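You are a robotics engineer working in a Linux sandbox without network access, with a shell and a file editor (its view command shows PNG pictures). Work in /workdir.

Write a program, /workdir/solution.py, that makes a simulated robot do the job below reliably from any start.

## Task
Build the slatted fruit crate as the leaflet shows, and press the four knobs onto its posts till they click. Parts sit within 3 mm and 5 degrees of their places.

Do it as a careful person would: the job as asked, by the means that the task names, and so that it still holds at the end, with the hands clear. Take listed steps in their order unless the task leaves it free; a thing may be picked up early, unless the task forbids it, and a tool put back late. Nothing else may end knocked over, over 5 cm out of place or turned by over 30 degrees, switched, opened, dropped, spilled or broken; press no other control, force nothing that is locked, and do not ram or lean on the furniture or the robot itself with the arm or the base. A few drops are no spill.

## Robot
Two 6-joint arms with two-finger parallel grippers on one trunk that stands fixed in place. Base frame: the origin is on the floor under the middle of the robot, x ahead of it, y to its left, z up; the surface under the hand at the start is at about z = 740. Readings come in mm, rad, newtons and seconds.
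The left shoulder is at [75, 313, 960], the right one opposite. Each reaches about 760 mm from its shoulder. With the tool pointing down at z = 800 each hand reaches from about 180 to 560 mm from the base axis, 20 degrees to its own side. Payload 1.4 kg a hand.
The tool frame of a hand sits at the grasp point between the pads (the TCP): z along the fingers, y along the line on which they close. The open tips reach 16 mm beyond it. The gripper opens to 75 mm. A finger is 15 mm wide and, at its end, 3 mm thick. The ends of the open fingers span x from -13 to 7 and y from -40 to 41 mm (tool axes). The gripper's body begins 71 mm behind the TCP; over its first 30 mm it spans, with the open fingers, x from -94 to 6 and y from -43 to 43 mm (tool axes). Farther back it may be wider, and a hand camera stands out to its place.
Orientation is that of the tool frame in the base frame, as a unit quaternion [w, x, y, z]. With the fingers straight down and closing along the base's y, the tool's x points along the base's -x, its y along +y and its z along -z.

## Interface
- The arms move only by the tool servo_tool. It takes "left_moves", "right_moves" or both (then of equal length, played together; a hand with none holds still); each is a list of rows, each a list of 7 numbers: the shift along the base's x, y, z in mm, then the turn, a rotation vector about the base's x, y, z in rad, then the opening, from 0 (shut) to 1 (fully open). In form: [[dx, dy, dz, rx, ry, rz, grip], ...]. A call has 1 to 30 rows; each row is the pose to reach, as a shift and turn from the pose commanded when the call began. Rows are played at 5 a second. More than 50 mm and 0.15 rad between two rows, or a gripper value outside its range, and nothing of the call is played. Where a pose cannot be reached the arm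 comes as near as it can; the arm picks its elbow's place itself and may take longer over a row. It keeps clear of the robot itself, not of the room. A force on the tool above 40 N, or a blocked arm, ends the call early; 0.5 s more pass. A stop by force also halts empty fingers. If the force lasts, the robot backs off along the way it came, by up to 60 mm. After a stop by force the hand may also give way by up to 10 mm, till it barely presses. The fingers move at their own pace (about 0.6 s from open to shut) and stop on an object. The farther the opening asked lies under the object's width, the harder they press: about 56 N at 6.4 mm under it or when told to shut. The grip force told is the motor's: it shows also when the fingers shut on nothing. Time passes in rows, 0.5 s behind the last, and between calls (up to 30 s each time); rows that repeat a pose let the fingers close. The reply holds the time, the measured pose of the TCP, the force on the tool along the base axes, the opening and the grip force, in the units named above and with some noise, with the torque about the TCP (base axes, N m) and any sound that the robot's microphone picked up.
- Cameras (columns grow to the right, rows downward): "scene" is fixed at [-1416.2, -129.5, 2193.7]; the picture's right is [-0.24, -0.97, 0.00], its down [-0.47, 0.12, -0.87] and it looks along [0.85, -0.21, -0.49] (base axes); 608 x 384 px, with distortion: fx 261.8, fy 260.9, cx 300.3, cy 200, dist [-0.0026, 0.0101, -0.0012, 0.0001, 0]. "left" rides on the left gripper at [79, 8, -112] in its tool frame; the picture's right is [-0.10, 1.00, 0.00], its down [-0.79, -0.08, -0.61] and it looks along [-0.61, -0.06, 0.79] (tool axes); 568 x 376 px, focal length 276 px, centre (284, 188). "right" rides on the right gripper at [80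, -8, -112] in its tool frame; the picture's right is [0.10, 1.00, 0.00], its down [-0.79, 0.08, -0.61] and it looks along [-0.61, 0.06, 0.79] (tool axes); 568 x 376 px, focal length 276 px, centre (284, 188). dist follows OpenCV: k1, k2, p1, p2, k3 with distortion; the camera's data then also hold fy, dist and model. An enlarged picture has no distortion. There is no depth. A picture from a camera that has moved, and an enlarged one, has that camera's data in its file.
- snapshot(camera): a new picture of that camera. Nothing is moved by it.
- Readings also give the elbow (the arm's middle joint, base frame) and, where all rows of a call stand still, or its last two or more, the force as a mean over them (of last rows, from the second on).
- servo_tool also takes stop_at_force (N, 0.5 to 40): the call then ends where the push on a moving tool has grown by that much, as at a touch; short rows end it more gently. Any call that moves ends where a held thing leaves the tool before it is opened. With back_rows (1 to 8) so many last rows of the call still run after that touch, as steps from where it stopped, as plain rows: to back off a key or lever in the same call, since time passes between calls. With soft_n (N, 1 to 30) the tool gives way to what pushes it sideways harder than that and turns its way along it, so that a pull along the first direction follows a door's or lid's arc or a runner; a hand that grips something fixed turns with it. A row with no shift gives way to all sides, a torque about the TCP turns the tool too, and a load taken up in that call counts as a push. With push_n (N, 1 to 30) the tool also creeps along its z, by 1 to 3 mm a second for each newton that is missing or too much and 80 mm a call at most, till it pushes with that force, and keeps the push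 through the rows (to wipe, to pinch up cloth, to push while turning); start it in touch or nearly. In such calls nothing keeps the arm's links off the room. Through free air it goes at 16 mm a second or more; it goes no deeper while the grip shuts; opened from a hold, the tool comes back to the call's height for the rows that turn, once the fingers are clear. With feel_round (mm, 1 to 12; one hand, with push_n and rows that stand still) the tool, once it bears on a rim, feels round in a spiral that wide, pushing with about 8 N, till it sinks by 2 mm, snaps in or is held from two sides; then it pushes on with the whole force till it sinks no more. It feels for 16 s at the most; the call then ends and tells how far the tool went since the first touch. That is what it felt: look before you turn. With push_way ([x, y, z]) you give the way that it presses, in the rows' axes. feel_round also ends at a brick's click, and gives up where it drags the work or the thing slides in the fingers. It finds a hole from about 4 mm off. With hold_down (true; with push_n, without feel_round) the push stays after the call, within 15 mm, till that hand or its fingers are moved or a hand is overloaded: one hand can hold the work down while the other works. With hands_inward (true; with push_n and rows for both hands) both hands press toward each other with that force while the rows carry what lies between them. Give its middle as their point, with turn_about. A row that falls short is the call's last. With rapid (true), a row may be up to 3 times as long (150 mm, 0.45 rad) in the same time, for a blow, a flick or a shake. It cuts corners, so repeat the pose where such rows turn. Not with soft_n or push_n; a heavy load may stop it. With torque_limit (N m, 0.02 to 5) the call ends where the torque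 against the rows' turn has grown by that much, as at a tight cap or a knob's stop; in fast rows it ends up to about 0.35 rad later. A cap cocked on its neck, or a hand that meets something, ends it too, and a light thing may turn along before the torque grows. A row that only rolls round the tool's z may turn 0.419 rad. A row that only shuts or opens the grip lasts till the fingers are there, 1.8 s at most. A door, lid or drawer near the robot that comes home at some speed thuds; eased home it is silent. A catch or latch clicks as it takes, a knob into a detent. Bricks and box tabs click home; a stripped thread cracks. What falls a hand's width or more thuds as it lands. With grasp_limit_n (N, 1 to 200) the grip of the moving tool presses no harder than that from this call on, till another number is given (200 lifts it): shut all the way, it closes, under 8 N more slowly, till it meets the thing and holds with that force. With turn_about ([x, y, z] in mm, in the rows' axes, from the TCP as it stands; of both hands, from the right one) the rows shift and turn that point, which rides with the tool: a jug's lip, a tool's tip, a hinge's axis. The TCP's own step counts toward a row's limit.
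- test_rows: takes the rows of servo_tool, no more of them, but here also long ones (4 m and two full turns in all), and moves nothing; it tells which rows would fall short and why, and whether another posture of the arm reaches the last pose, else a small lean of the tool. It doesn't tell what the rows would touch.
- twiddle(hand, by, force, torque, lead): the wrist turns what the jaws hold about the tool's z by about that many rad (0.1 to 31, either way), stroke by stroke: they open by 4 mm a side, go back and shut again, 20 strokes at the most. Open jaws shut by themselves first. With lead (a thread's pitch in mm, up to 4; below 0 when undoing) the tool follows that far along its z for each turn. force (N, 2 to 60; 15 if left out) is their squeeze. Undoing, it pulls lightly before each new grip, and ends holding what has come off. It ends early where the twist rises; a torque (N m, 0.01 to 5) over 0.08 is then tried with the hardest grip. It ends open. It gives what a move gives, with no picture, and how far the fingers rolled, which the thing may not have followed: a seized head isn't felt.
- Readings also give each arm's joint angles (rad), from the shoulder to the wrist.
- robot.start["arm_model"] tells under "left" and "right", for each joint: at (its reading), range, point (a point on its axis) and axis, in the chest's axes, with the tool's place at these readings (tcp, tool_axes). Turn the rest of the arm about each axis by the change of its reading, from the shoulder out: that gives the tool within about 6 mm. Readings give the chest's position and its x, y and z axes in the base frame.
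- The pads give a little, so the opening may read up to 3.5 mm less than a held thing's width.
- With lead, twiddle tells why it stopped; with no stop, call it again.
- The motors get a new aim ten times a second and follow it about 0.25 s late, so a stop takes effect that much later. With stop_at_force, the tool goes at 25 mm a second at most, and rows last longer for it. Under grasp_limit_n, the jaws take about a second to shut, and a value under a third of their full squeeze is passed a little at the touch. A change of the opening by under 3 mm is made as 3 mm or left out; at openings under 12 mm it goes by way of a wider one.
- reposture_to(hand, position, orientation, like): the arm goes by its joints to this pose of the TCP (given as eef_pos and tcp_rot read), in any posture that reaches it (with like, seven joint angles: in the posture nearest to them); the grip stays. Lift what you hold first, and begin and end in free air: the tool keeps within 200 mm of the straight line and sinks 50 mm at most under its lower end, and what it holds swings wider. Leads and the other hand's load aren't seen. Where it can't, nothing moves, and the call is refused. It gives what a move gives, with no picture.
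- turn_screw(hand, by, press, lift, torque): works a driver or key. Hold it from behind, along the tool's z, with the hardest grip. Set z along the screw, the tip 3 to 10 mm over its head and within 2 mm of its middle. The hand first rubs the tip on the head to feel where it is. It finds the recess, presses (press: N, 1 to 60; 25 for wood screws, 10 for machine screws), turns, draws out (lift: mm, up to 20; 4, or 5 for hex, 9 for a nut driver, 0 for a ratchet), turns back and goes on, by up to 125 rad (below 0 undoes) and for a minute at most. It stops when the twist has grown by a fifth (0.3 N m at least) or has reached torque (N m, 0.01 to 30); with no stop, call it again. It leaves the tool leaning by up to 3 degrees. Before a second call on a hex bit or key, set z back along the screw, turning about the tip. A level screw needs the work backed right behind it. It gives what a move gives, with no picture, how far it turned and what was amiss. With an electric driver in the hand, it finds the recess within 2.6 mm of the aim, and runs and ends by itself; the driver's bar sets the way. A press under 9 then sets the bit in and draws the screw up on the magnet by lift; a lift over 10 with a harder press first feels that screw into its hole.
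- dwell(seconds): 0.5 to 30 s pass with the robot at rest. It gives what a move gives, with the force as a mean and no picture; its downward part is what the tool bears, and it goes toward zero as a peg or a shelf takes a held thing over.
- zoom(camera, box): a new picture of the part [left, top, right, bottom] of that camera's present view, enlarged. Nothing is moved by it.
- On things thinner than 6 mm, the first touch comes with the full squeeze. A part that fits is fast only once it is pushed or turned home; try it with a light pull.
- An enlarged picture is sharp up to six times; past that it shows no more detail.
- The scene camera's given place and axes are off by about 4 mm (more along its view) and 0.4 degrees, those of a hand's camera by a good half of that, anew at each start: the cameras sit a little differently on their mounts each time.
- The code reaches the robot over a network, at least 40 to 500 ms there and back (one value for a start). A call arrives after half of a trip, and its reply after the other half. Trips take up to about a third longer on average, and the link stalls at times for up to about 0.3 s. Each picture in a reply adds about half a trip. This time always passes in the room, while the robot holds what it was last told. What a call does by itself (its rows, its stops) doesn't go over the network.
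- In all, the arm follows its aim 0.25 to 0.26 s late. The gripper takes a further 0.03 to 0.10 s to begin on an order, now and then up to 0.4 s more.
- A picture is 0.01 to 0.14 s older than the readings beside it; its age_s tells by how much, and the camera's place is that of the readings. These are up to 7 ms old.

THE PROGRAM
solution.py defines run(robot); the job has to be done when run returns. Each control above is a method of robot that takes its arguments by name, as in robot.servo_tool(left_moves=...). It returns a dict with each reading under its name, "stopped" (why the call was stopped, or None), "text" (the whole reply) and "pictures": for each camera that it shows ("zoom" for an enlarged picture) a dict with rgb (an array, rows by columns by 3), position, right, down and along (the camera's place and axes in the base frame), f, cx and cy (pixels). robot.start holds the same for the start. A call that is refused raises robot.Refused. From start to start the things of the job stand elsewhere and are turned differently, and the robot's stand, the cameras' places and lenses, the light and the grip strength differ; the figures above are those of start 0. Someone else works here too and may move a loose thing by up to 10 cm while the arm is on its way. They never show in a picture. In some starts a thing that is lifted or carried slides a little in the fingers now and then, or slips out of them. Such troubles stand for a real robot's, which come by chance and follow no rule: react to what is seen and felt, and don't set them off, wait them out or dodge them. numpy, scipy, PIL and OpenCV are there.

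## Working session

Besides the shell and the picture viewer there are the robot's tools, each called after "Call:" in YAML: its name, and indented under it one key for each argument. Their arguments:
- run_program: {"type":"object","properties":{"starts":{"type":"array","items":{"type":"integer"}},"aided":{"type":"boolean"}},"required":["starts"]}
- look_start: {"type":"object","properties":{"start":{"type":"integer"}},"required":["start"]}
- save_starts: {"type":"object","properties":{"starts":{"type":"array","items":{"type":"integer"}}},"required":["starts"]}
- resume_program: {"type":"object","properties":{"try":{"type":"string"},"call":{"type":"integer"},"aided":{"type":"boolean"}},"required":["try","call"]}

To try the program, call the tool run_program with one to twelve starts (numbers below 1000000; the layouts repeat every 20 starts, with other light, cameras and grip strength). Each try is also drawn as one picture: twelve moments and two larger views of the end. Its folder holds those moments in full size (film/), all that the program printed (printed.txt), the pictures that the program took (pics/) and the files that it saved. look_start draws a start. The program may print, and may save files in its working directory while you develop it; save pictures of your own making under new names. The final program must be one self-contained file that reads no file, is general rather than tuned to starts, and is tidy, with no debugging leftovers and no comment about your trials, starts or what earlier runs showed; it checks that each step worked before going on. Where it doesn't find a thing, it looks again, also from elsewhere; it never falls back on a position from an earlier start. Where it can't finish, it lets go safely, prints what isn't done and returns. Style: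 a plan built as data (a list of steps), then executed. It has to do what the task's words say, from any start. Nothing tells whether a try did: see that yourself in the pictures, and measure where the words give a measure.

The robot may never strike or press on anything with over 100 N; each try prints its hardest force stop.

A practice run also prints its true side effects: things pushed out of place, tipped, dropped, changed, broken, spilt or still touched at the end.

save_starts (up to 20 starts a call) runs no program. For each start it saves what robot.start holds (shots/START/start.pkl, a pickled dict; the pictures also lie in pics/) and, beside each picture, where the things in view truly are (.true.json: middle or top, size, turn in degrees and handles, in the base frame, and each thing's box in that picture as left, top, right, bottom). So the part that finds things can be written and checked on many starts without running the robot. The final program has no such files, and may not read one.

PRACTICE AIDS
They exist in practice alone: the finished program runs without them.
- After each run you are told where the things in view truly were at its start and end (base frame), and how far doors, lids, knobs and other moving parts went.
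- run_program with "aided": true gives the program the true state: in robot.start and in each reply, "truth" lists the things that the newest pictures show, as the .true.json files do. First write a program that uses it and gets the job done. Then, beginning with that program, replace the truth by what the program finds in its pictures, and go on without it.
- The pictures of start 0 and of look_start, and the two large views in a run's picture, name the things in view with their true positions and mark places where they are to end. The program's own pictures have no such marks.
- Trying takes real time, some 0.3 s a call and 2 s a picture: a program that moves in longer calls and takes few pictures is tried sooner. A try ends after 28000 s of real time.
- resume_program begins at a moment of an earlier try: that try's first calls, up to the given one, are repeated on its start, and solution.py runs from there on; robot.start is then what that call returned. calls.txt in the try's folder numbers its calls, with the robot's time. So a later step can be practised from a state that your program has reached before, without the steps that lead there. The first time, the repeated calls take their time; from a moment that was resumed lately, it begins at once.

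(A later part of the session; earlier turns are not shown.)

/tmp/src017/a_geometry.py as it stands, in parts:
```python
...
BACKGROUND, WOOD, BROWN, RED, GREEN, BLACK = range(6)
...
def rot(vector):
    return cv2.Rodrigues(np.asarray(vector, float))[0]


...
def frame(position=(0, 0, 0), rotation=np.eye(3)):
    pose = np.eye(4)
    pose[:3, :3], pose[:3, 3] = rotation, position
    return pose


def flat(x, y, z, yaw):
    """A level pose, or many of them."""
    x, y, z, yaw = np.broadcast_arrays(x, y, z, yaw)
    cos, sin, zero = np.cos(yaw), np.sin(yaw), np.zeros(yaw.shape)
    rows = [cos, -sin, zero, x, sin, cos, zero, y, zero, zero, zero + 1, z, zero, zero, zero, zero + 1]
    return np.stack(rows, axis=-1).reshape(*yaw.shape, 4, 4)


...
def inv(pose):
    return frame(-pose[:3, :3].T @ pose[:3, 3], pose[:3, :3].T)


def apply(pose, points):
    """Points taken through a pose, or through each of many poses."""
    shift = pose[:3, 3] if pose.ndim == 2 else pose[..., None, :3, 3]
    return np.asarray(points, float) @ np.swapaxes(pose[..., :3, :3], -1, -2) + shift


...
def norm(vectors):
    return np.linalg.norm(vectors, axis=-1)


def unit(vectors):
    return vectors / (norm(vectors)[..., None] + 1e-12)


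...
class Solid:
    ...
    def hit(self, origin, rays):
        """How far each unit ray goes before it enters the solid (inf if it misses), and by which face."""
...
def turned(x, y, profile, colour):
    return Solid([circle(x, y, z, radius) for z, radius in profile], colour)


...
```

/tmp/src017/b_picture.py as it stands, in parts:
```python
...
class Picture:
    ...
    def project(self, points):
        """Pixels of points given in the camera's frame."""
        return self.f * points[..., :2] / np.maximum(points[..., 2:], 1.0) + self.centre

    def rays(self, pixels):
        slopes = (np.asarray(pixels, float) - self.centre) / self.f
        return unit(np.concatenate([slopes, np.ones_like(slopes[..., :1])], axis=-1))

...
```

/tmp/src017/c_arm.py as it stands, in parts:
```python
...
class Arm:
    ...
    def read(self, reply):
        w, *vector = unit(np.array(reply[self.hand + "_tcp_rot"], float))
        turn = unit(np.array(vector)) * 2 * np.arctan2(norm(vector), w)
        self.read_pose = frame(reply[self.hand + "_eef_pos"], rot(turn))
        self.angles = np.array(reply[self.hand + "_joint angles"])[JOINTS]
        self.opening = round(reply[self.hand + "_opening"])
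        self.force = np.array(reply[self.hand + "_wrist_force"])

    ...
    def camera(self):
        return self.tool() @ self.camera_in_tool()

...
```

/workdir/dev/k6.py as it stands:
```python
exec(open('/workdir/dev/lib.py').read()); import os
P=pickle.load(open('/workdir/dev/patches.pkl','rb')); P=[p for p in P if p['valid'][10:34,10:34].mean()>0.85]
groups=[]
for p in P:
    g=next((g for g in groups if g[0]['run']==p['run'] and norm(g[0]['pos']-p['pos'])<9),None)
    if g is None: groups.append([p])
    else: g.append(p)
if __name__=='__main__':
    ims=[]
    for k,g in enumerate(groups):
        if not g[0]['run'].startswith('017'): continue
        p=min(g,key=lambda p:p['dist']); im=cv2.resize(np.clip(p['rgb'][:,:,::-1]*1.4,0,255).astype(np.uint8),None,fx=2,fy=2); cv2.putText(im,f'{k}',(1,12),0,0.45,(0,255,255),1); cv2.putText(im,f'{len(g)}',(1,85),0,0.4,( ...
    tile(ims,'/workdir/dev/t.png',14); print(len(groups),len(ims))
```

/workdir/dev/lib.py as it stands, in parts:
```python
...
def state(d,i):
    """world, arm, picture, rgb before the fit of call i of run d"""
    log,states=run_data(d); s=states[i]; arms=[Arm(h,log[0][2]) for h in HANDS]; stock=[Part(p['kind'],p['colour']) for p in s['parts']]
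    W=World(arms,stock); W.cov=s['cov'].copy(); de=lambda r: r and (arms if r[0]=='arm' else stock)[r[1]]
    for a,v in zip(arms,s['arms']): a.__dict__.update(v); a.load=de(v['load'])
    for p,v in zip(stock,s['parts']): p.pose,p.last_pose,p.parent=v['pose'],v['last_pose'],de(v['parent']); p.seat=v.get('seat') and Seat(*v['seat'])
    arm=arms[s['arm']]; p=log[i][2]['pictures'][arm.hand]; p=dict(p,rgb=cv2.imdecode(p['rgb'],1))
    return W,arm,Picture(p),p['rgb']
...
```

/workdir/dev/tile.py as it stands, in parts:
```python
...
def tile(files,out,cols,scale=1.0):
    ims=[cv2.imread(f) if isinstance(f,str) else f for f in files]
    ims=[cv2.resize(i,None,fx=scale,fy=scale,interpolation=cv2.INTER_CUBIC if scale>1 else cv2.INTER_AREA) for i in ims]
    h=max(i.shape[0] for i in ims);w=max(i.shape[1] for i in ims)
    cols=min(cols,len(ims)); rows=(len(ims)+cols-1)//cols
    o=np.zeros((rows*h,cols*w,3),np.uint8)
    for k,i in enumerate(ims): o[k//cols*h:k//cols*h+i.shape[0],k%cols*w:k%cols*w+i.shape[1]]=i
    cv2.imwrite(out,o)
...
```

View /workdir/dev/t.png

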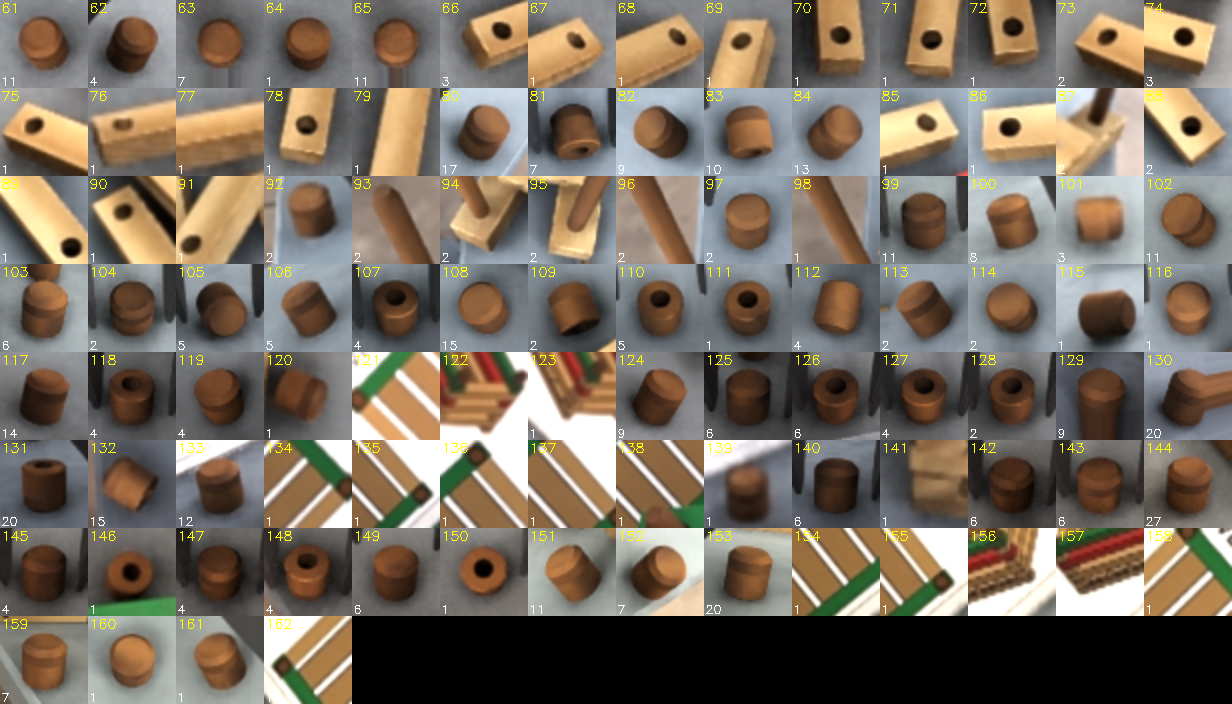

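```bash
cd /workdir && export OMP_NUM_THREADS=1 OPENBLAS_NUM_THREADS=1; cat > dev/k7.py <<'EOF'
exec(open('/workdir/dev/k6.py').read().split("if __name__")[0])
SIDE={81,83,101,109,112,115,120,132}; DOWN={107,110,111,118,126,127,128,131,146,148,150}
JUNK=set(range(66,80))|set(range(85,92))|{93,94,95,96,98,121,122,123,134,135,136,137,138,141,154,155,156,157,158,162}
def pitched(a): return frame(rotation=rot((0,a,0)))
STANCES=[np.eye(4),pitched(np.pi)]+[flat(0,0,0,y)@pitched(np.pi/2) for y in np.arange(24)*np.pi/12]
PROFILE=eval(os.environ.get('PROF','[(-12,12),(9,12),(12,9)]')); SOLID=turned(0,0,PROFILE,BROWN)
def terms(p):
    pts=p['pts'].reshape(44,44,3)[5:-5,5:-5].reshape(-1,3); rays=unit(pts-p['eye']); valid=(p['valid']>0.9).astype(np.float32); sh=p['shades']
    chroma=sh[...,0]-sh[...,1]; core=np.s_[14:30,14:30]; ref=np.median(chroma[core][valid[core]>0]); light=sh[...,2]; l0=np.median(light[core][valid[core]>0])
    w=np.clip(chroma/ref*2-0.5,0,1) if os.environ.get('W','c')=='c' else p['wood']
    w=np.maximum(w,cv2.morphologyEx(w,cv2.MORPH_CLOSE,np.ones((11,11))) )
    corr=lambda im,t: cv2.matchTemplate(im.astype(np.float32),t.reshape(34,34).astype(np.float32),cv2.TM_CCORR)
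    out=[]
    for s in STANCES:
        view=inv(frame(p['pos'])@s); eye=apply(view,p['eye']); r=rays@view[:3,:3].T; d,face=SOLID.hit(eye,r); m=np.isfinite(d)
        at=eye+r*np.where(m,d,0)[:,None]; bottom=m&(SOLID.normals[face,2]<-0.9); rad=norm(at[:,:2]); hole=bottom&(rad<5.25); ring=bottom&(rad>6.5)&(rad<10.5)
        sil=corr(valid*(2*w-1),m)-(valid*w).sum()
        mean=lambda t: corr(valid*light,t)/np.maximum(corr(valid,t),1)
        h=np.minimum(corr(valid,hole),corr(valid,ring))*np.clip((mean(ring)-mean(hole)-0.25)/0.25,-1,1)
        nz=(SOLID.normals[face]@s[2,:3]); body=m&~hole; nz=(nz-nz[body].mean())*body
        shade=corr(valid*np.clip(light-l0,-0.6,0.6),nz)
        out.append([sil,h,shade])
    return np.array(out),ref,l0
if __name__=='__main__':
    from multiprocessing import Pool
    items=[(k,p) for k,g in enumerate(groups) for p in g]
    res=Pool(2).map(terms,[p for k,p in items],20); pickle.dump([(k,p['dist'],p['call'],*r) for (k,p),r in zip(items,res)],open('/tmp/terms.pkl','wb'))
EOF
cat > dev/k8.py <<'EOF'
import pickle,numpy as np,sys
exec(''.join(open('/workdir/dev/k7.py').readlines()[1:3]))
R=pickle.load(open('/tmp/terms.pkl','rb')); np.set_printoptions(precision=2,suppress=True,linewidth=200)
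lab=lambda k:'side' if k in SIDE else 'down' if k in DOWN else 'junk' if k in JUNK else 'up'
for wh,ws in eval(sys.argv[1]):
    rows={}
    for k,dist,call,t,ref,l0 in R:
        s=(t[:,0]+wh*t[:,1]+ws*t[:,2]).reshape(len(t),-1); sc=s.max(1); b=sc.argmax(); three=np.array([sc[0],sc[1],sc[2:].max()]); sil=t[b,0].ravel()[s[b].argmax()]
        L=lab(k); j={'up':0,'down':1,'side':2,'junk':0}[L]
        rows.setdefault((L,dist>300),[]).append((three[j]-np.delete(three,j).max(),sil,ref,l0,k,call))
    print('wh',wh,'ws',ws)
    for key in sorted(rows):
        a=np.array(rows[key]); print(' ',key,len(a),'margin',np.percentile(a[:,0],[0,2,10,50]).round(),'wrong',(a[:,0]<0).sum(),'sil',np.percentile(a[:,1],[0,5,50,90,100]).round(),*(['ref',np.percentile(a[:,2],[0,5,95,100]),'l0',np.percentile(a[:,3],[0,5,95,100]),'worst',a[np.argsort(a[:,0])[:4],4].astype(int)] if len(sys.argv)>2 else []))
EOF
time python3 dev/k7.py; python3 dev/k8.py "[(1,0)]" v; python3 dev/k8.py "[(1,0.5),(1,1.0)]"
```

```text
wh 1 ws 0
  ('down', np.False_) 31 margin [-109.  -31.   36.   57.] wrong 1 sil [-65. -65. -41. -31. -28.] ref [0.74 0.75 0.93 0.95] l0 [-1.3  -1.25 -0.44 -0.32] worst [110 131 131 131]
  ('down', np.True_) 21 margin [43. 45. 49. 61.] wrong 0 sil [-110. -105.  -52.  -39.  -36.] ref [0.75 0.75 0.89 0.92] l0 [-1.09 -0.98 -0.51 -0.51] worst [131 131 131 131]
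  ('junk', np.False_) 2 margin [-61. -61. -61. -61.] wrong 2 sil [-521. -520. -508. -498. -495.] ref [0.79 0.79 0.8  0.8 ] l0 [-0.49 -0.48 -0.38 -0.37] worst [95 95]
  ('junk', np.True_) 50 margin [-83. -81. -77. -41.] wrong 49 sil [-973. -878. -602. -360. -258.] ref [0.56 0.57 0.87 0.89] l0 [-0.75 -0.71  0.15  0.2 ] worst [88 66 72 88]
  ('side', np.False_) 10 margin [-1. -1.  1. 23.] wrong 1 sil [-91. -88. -59. -44. -42.] ref [0.7  0.75 0.93 0.94] l0 [-1.11 -0.97 -0.4  -0.39] worst [112 112  83  81]
  ('side', np.True_) 33 margin [ 3.  9. 15. 62.] wrong 0 sil [-173. -161.  -86.  -51.  -32.] ref [0.78 0.79 0.92 0.93] l0 [-1.15 -1.01 -0.28 -0.19] worst [109  83  83  83]
  ('up', np.False_) 300 margin [-76. -18.  -4.  20.] wrong 39 sil [-156.  -91.  -42.  -27.  -12.] ref [0.6  0.7  0.88 0.9 ] l0 [-1.57 -1.12 -0.39 -0.26] worst [105 105   8 125]
  ('up', np.True_) 312 margin [-82. -61. -13.  13.] wrong 76 sil [-658. -143.  -60.  -40.  -24.] ref [0.54 0.67 0.87 0.9 ] l0 [-1.47 -1.07 -0.34  0.28] worst [12 41 14 11]
wh 1 ws 0.5
  ('down', np.False_) 31 margin [-105.  -25.   46.   67.] wrong 1 sil [-66. -65. -41. -31. -28.]
  ('down', np.True_) 21 margin [56. 57. 61. 74.] wrong 0 sil [-110. -105.  -52.  -39.  -36.]
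  ('junk', np.False_) 2 margin [-63. -63. -63. -63.] wrong 2 sil [-522. -520. -508. -498. -495.]
  ('junk', np.True_) 50 margin [-93. -91. -86. -47.] wrong 49 sil [-973. -878. -603. -363. -259.]
  ('side', np.False_) 10 margin [-2. -1.  3. 20.] wrong 1 sil [-91. -88. -59. -44. -42.]
  ('side', np.True_) 33 margin [ 2. 10. 15. 53.] wrong 0 sil [-173. -161.  -86.  -51.  -32.]
  ('up', np.False_) 300 margin [-64. -12.   1.  25.] wrong 26 sil [-156.  -90.  -42.  -27.  -12.]
  ('up', np.True_) 312 margin [-89. -66. -10.  19.] wrong 54 sil [-658. -140.  -60.  -40.  -24.]
wh 1 ws 1.0
  ('down', np.False_) 31 margin [-100.  -18.   54.   78.] wrong 1 sil [-66. -65. -41. -31. -28.]
  ('down', np.True_) 21 margin [67. 68. 72. 86.] wrong 0 sil [-110. -106.  -52.  -39.  -36.]
  ('junk', np.False_) 2 margin [-64. -64. -64. -64.] wrong 2 sil [-522. -520. -508. -498. -495.]
  ('junk', np.True_) 50 margin [-102. -101.  -95.  -52.] wrong 48 sil [-976. -878. -604. -363. -259.]
  ('side', np.False_) 10 margin [-2. -2. -0. 17.] wrong 1 sil [-91. -88. -59. -44. -42.]
  ('side', np.True_) 33 margin [ 2.  7. 14. 48.] wrong 0 sil [-173. -161.  -86.  -51.  -32.]
  ('up', np.False_) 300 margin [-52.  -9.   6.  30.] wrong 19 sil [-156.  -97.  -42.  -27.  -12.]
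  ('up', np.True_) 312 margin [-98. -69.  -8.  27.] wrong 47 sil [-658. -142.  -60.  -40.  -24.]
real	0m26.779s
user	0m50.009s
sys	0m0.342s
```

```bash
cd /workdir && export OMP_NUM_THREADS=1 OPENBLAS_NUM_THREADS=1; cat > /tmp/p.py <<'EOF'
exec(open('/workdir/dev/k6.py').read().split("if __name__")[0])
ims=[]
for k in (99,104,125,140,143,107,127,83):
    p=min(groups[k],key=lambda p:p['dist']); W,arm,pic,rgb=state(p['run'],p['call']); x,y=pic.project(apply(inv(arm.camera()),p['pos'])).astype(int)
    c=rgb[max(0,y-36):max(0,y-36)+72,x-36:x+36,::-1].astype(float); ims.append(cv2.resize(np.clip(c*1.8,0,255).astype(np.uint8),None,fx=4,fy=4,interpolation=cv2.INTER_CUBIC))
tile(ims,'/workdir/dev/t.png',4)
EOF
python3 /tmp/p.py
```

```text
(no output)
```

View /workdir/dev/t.png

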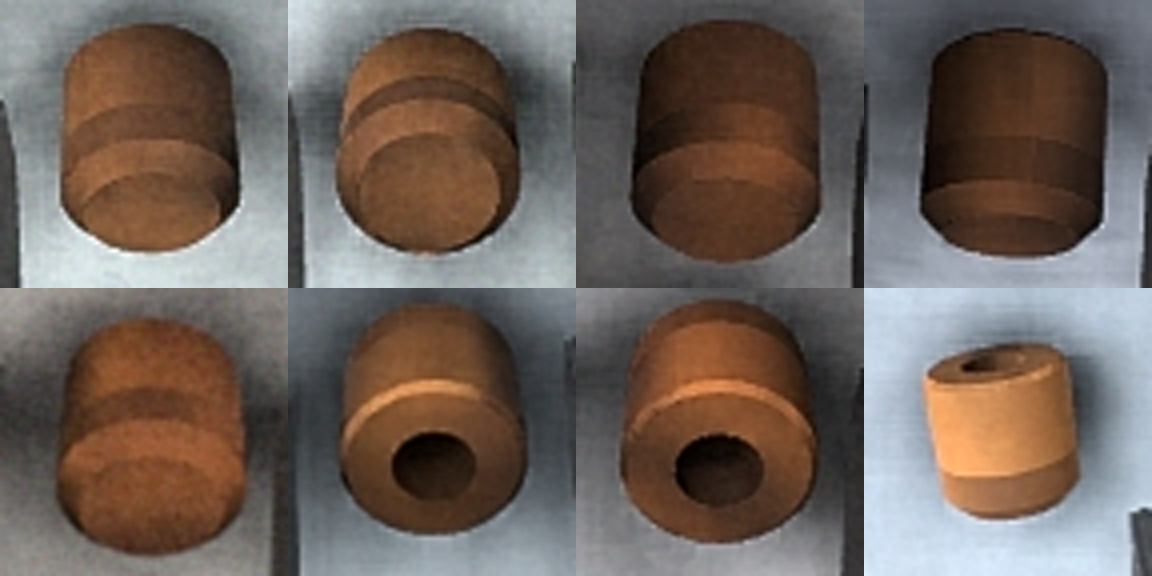

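```bash
cd /workdir && export OMP_NUM_THREADS=1 OPENBLAS_NUM_THREADS=1; python3 - <<'EOF'
s=open('/workdir/dev/k7.py').read()
s=s.replace("        out.append([sil,h,shade])","""        wall=m&(np.abs(SOLID.normals[face,2])<0.3); band=wall&(at[:,2]>3.3); plain=wall&~band&(at[:,2]>-2.5)
        n=np.minimum(corr(valid,band),corr(valid,plain)); c=mean(plain)-mean(band)
        out.append([sil,h,shade,n*np.clip((c-TH)/TW,-1,1),c])""").replace("def terms(p):","TH,TW=eval(os.environ.get('TH','0.08,0.12'))\ndef terms(p):")
open('/workdir/dev/k7.py','w').write(s)
s=open('/workdir/dev/k8.py').read()
s=s.replace("for wh,ws in","for wh,ws,wb in").replace("ws*t[:,2])","ws*t[:,2]+wb*t[:,3])").replace("'ws',ws)","'ws',ws,'wb',wb)").replace("for key in sorted(rows):","for key in [k for k in sorted(rows) if k[0]!='junk' and (k[0]!='down' or len(sys.argv)>2)]:")
s+="\nprint('band contrast',np.percentile([t[0,4].ravel()[t[0,0].argmax()] for k,dist,call,t,ref,l0 in R if lab(k)=='up' and dist<300],[2,10,25,50,75,90]))"
open('/workdir/dev/k8.py','w').write(s)
EOF
python3 dev/k7.py; python3 dev/k8.py "[(1,0,0.5),(1,0,1),(1,0.7,0.5),(1,0.7,1),(1,0.7,2)]"
```

```text
wh 1 ws 0 wb 0.5
  ('side', np.False_) 10 margin [-2.  3. 22. 75.] wrong 1 sil [-118. -112.  -71.  -45.  -43.]
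  ('side', np.True_) 33 margin [18. 32. 67. 94.] wrong 0 sil [-207. -200.  -83.  -53.  -42.]
  ('up', np.False_) 300 margin [-103.  -82.  -60.  -14.] wrong 191 sil [-221. -124.  -56.  -28.  -15.]
  ('up', np.True_) 312 margin [-123. -110.  -74.  -31.] wrong 277 sil [-658. -162.  -93.  -44.  -27.]
wh 1 ws 0 wb 1
  ('side', np.False_) 10 margin [ 69.  71.  81. 143.] wrong 0 sil [-161. -149. -110.  -64.  -52.]
  ('side', np.True_) 33 margin [ 37.  48.  73. 150.] wrong 0 sil [-264. -205.  -91.  -53.  -42.]
  ('up', np.False_) 300 margin [-193. -167. -137.  -77.] wrong 263 sil [-221. -148.  -95.  -42.  -15.]
  ('up', np.True_) 312 margin [-236. -184. -155.  -93.] wrong 299 sil [-674. -162. -103.  -71.  -28.]
wh 1 ws 0.7 wb 0.5
  ('side', np.False_) 10 margin [-1.  4. 22. 70.] wrong 1 sil [-105.  -96.  -66.  -44.  -43.]
  ('side', np.True_) 33 margin [17. 36. 60. 88.] wrong 0 sil [-209. -199.  -83.  -53.  -42.]
  ('up', np.False_) 300 margin [-91. -70. -53.  -5.] wrong 163 sil [-221. -120.  -49.  -28.  -15.]
  ('up', np.True_) 312 margin [-131. -115.  -68.  -24.] wrong 255 sil [-660. -160.  -88.  -41.  -24.]
wh 1 ws 0.7 wb 1
  ('side', np.False_) 10 margin [ 70.  72.  82. 137.] wrong 0 sil [-161. -149. -110.  -64.  -52.]
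  ('side', np.True_) 33 margin [ 45.  45.  69. 146.] wrong 0 sil [-264. -208.  -85.  -53.  -42.]
  ('up', np.False_) 300 margin [-191. -153. -127.  -66.] wrong 256 sil [-221. -144.  -94.  -41.  -15.]
  ('up', np.True_) 312 margin [-245. -180. -149.  -83.] wrong 296 sil [-645. -161. -102.  -71.  -28.]
wh 1 ws 0.7 wb 2
  ('side', np.False_) 10 margin [ 87. 109. 195. 235.] wrong 0 sil [-161. -149. -110.  -64.  -52.]
  ('side', np.True_) 33 margin [-12. -11. 148. 220.] wrong 2 sil [-264. -208. -147.  -53.  -42.]
  ('up', np.False_) 300 margin [-418. -368. -291. -200.] wrong 288 sil [-231. -177. -110.  -65.  -24.]
  ('up', np.True_) 312 margin [-475. -362. -308. -212.] wrong 307 sil [-702. -205. -114.  -82.  -47.]
band contrast [-0.16 -0.12 -0.08 -0.03  0.03  0.09]
```

```bash
cd /workdir && export OMP_NUM_THREADS=1 OPENBLAS_NUM_THREADS=1; cat > /tmp/p.py <<'EOF'
exec(open('/workdir/dev/k7.py').read().split("if __name__")[0])
rows=[];cr=[]
for k,g in enumerate(groups):
    if k in SIDE|DOWN|JUNK: continue
    for p in g:
        if p['dist']>230 or p['how']!='known': continue
        rays=unit(p['pts']-p['eye']); eye=p['eye']-p['pos']; d,face=SOLID.hit(eye,rays); m=np.isfinite(d); at=eye+rays*np.where(m,d,0)[:,None]
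        front=m&(-(SOLID.normals[face]*rays).sum(1)>0.4); L=p['shades'][...,2].ravel(); C=(p['shades'][...,0]-p['shades'][...,1]).ravel()
        zs=np.arange(-12,13.1,1.5); sel=[front&(np.abs(at[:,2]-z)<0.75+0.0) for z in zs]
        if min(s.sum() for s in sel)<2: continue
        r=np.array([L[s].mean() for s in sel]); rows.append(r-r[8]); r=np.array([C[s].mean() for s in sel]); cr.append(r-r[8])
print(len(rows)); print(zs); print(np.percentile(rows,[10,50,90],axis=0)); print(np.percentile(cr,[50],axis=0))
EOF
python3 /tmp/p.py
```

```text
Traceback (most recent call last):
  File "/tmp/p.py", line 1, in <module>
    exec(open('/workdir/dev/k7.py').read().split("if __name__")[0])
    ~~~~^^^^^^^^^^^^^^^^^^^^^^^^^^^^^^^^^^^^^^^^^^^^^^^^^^^^^^^^^^^
  File "<string>", line 1
    exec(open('/workdir/dev/k6.py').read().split("
                                                 ^
SyntaxError: unterminated string literal (detected at line 1)
```

```bash
cd /workdir && export OMP_NUM_THREADS=1 OPENBLAS_NUM_THREADS=1; sed -i '1s/.*/exec(open("\/workdir\/dev\/k7.py").read().split("\\nif __name__")[0])/' /tmp/p.py; python3 /tmp/p.py
```

```text
160
[-12.  -10.5  -9.   -7.5  -6.   -4.5  -3.   -1.5   0.    1.5   3.    4.5   6.    7.5   9.   10.5  12. ]
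[[-0.04 -0.18 -0.24 -0.18 -0.14 -0.1  -0.06 -0.06  0.   -0.02 -0.13 -0.19 -0.17 -0.18  0.06  0.1   0.08]
 [ 0.11 -0.09 -0.14 -0.11 -0.08 -0.05 -0.03 -0.01  0.    0.01 -0.03 -0.05 -0.04 -0.03  0.24  0.27  0.36]
 [ 0.27  0.02 -0.08 -0.06 -0.03 -0.01  0.01  0.02  0.    0.04  0.04  0.04  0.05  0.1   0.39  0.44  0.7 ]]
[[-0.54 -0.3  -0.09 -0.05 -0.03 -0.02 -0.01 -0.01  0.   -0.01 -0.02 -0.03 -0.02  0.03 -0.01  0.05  0.02]]
```

```bash
cd /workdir && export OMP_NUM_THREADS=1 OPENBLAS_NUM_THREADS=1; python3 - <<'EOF'
s=open('/workdir/dev/k7.py').read()
i=s.index("        wall=m&"); j=s.index("    return np.array(out)")
s=s[:i]+"""        M=body.reshape(34,34).astype(np.float32); M=cv2.erode(M,np.ones((3,3))); N=cv2.GaussianBlur((SOLID.normals[face]@s[2,:3]*body).reshape(34,34).astype(np.float32),(0,0),0.6)/(cv2.GaussianBlur(body.reshape(34,34).astype(np.float32),(0,0),0.6)+1e-4)
        bl=lambda x: cv2.GaussianBlur(x,(0,0),TH)
        t=M*(N-bl(N*M)/(bl(M)+1e-4)); t=t-M*bl(t)/(bl(M)+1e-4)*0
        hp=light-bl(light*w*valid)/(bl((w*valid).astype(np.float32))+1e-4)
        out.append([sil,h,shade,corr(valid*np.clip(hp,-TW,TW),t)*10,corr(valid,t*t)*10])
"""+s[j:]
s=s.replace("'0.08,0.12'","'2.0,0.2'")
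open('/workdir/dev/k7.py','w').write(s)
s=open('/workdir/dev/k8.py').read()
s=s.replace("for wh,ws,wb in","for wh,ws,wb,we in").replace("wb*t[:,3])","wb*(t[:,3]-we*t[:,4]))").replace("'wb',wb)","'wb',wb,'we',we)")
s=s[:s.index("\nprint('band")]
open('/workdir/dev/k8.py','w').write(s)
EOF
python3 dev/k7.py; python3 dev/k8.py "[(1,0,1,0),(1,0,2,0.1),(1,0,4,0.1),(1,0,4,0.2),(1,0,8,0.15)]"
```

```text
wh 1 ws 0 wb 1 we 0
  ('side', np.False_) 10 margin [ 2.  3.  6. 18.] wrong 0 sil [-91. -88. -59. -44. -42.]
  ('side', np.True_) 33 margin [ 3.  6. 15. 70.] wrong 0 sil [-173. -164.  -86.  -51.  -32.]
  ('up', np.False_) 300 margin [-79. -10.   6.  32.] wrong 21 sil [-156.  -92.  -42.  -27.  -12.]
  ('up', np.True_) 312 margin [-89. -71.  -8.  24.] wrong 51 sil [-659. -145.  -61.  -40.  -24.]
wh 1 ws 0 wb 2 we 0.1
  ('side', np.False_) 10 margin [-5. -3.  2. 16.] wrong 1 sil [-98. -92. -61. -44. -42.]
  ('side', np.True_) 33 margin [ 5.  9. 15. 77.] wrong 0 sil [-173. -164.  -86.  -51.  -32.]
  ('up', np.False_) 300 margin [-83.  -4.  13.  44.] wrong 11 sil [-156.  -92.  -43.  -27.  -12.]
  ('up', np.True_) 312 margin [-95. -70.  -4.  36.] wrong 38 sil [-659. -148.  -62.  -41.  -24.]
wh 1 ws 0 wb 4 we 0.1
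  ('side', np.False_) 10 margin [-3. -0. 11. 30.] wrong 1 sil [-98. -92. -61. -44. -42.]
  ('side', np.True_) 33 margin [ 7. 11. 18. 79.] wrong 0 sil [-173. -164.  -87.  -51.  -32.]
  ('up', np.False_) 300 margin [-89.   8.  28.  54.] wrong 3 sil [-158. -102.  -43.  -28.  -12.]
  ('up', np.True_) 312 margin [-109.  -77.    7.   46.] wrong 22 sil [-659. -142.  -63.  -41.  -24.]
wh 1 ws 0 wb 4 we 0.2
  ('side', np.False_) 10 margin [ 4.  6. 14. 33.] wrong 0 sil [-98. -92. -63. -44. -42.]
  ('side', np.True_) 33 margin [10. 11. 19. 84.] wrong 0 sil [-173. -164.  -87.  -51.  -32.]
  ('up', np.False_) 300 margin [-91.   8.  27.  60.] wrong 3 sil [-158. -102.  -43.  -28.  -12.]
  ('up', np.True_) 312 margin [-98. -65.   8.  53.] wrong 24 sil [-659. -150.  -63.  -41.  -24.]
wh 1 ws 0 wb 8 we 0.15
  ('side', np.False_) 10 margin [12. 14. 21. 61.] wrong 0 sil [-98. -97. -65. -44. -42.]
  ('side', np.True_) 33 margin [14. 18. 34. 94.] wrong 0 sil [-173. -164.  -91.  -51.  -32.]
  ('up', np.False_) 300 margin [-101.   13.   28.   62.] wrong 2 sil [-158. -102.  -43.  -28.  -12.]
  ('up', np.True_) 312 margin [-109.  -82.   14.   50.] wrong 18 sil [-669. -144.  -65.  -41.  -24.]
```

```bash
cd /workdir && export OMP_NUM_THREADS=1 OPENBLAS_NUM_THREADS=1; cat > /tmp/p.py <<'EOF'
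exec(open("/workdir/dev/k7.py").read().split("\nif __name__")[0])
R=pickle.load(open('/tmp/terms.pkl','rb')); items=[(k,p) for k,g in enumerate(groups) for p in g]; ims=[]; dirs={}
for (k,p),(_,dist,call,t,ref,l0) in zip(items,R):
    s=(t[:,0]+1.5*t[:,1]+8*(t[:,3]-0.15*t[:,4])).reshape(len(t),-1); sc=s.max(1); b=sc.argmax(); sil=t[b,0].ravel()[s[b].argmax()]
    if k in SIDE: dirs.setdefault(k,[]).append('%d@%d'%((b-2)*15,dist))
    if k not in SIDE|JUNK and b!=int(k in DOWN):
        im=cv2.resize(np.clip(p['rgb'][:,:,::-1]*1.4*(0.6+0.4*p['valid'][...,None]),0,255).astype(np.uint8),None,fx=2.5,fy=2.5); cv2.putText(im,f'{k} {dist:.0f}',(1,12),0,0.45,(0,255,255),1); cv2.putText(im,f'm{sc[b]-sc[int(k in DOWN)]:.0f} s{sil:.0f}',(1,105),0,0.45,(255,255,255),1); ims.append(im)
tile(ims,'/workdir/dev/t.png',11)
for k in dirs: print(k,*dirs[k])
EOF
python3 /tmp/p.py
```

```text
81 330@345 330@391 330@433 330@362 150@214 150@168 150@142
83 135@190 315@314 330@513 135@323 315@317 315@312 150@324 135@321 330@314 315@314
101 270@436 285@513 105@514
109 75@324 75@216
112 180@165 180@180 180@143 180@173
115 180@277
120 255@340
132 330@331 315@364 150@331 150@364 150@400 135@418 315@414 150@331 150@367 150@364 315@329 150@366 150@366 150@331 150@364
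```

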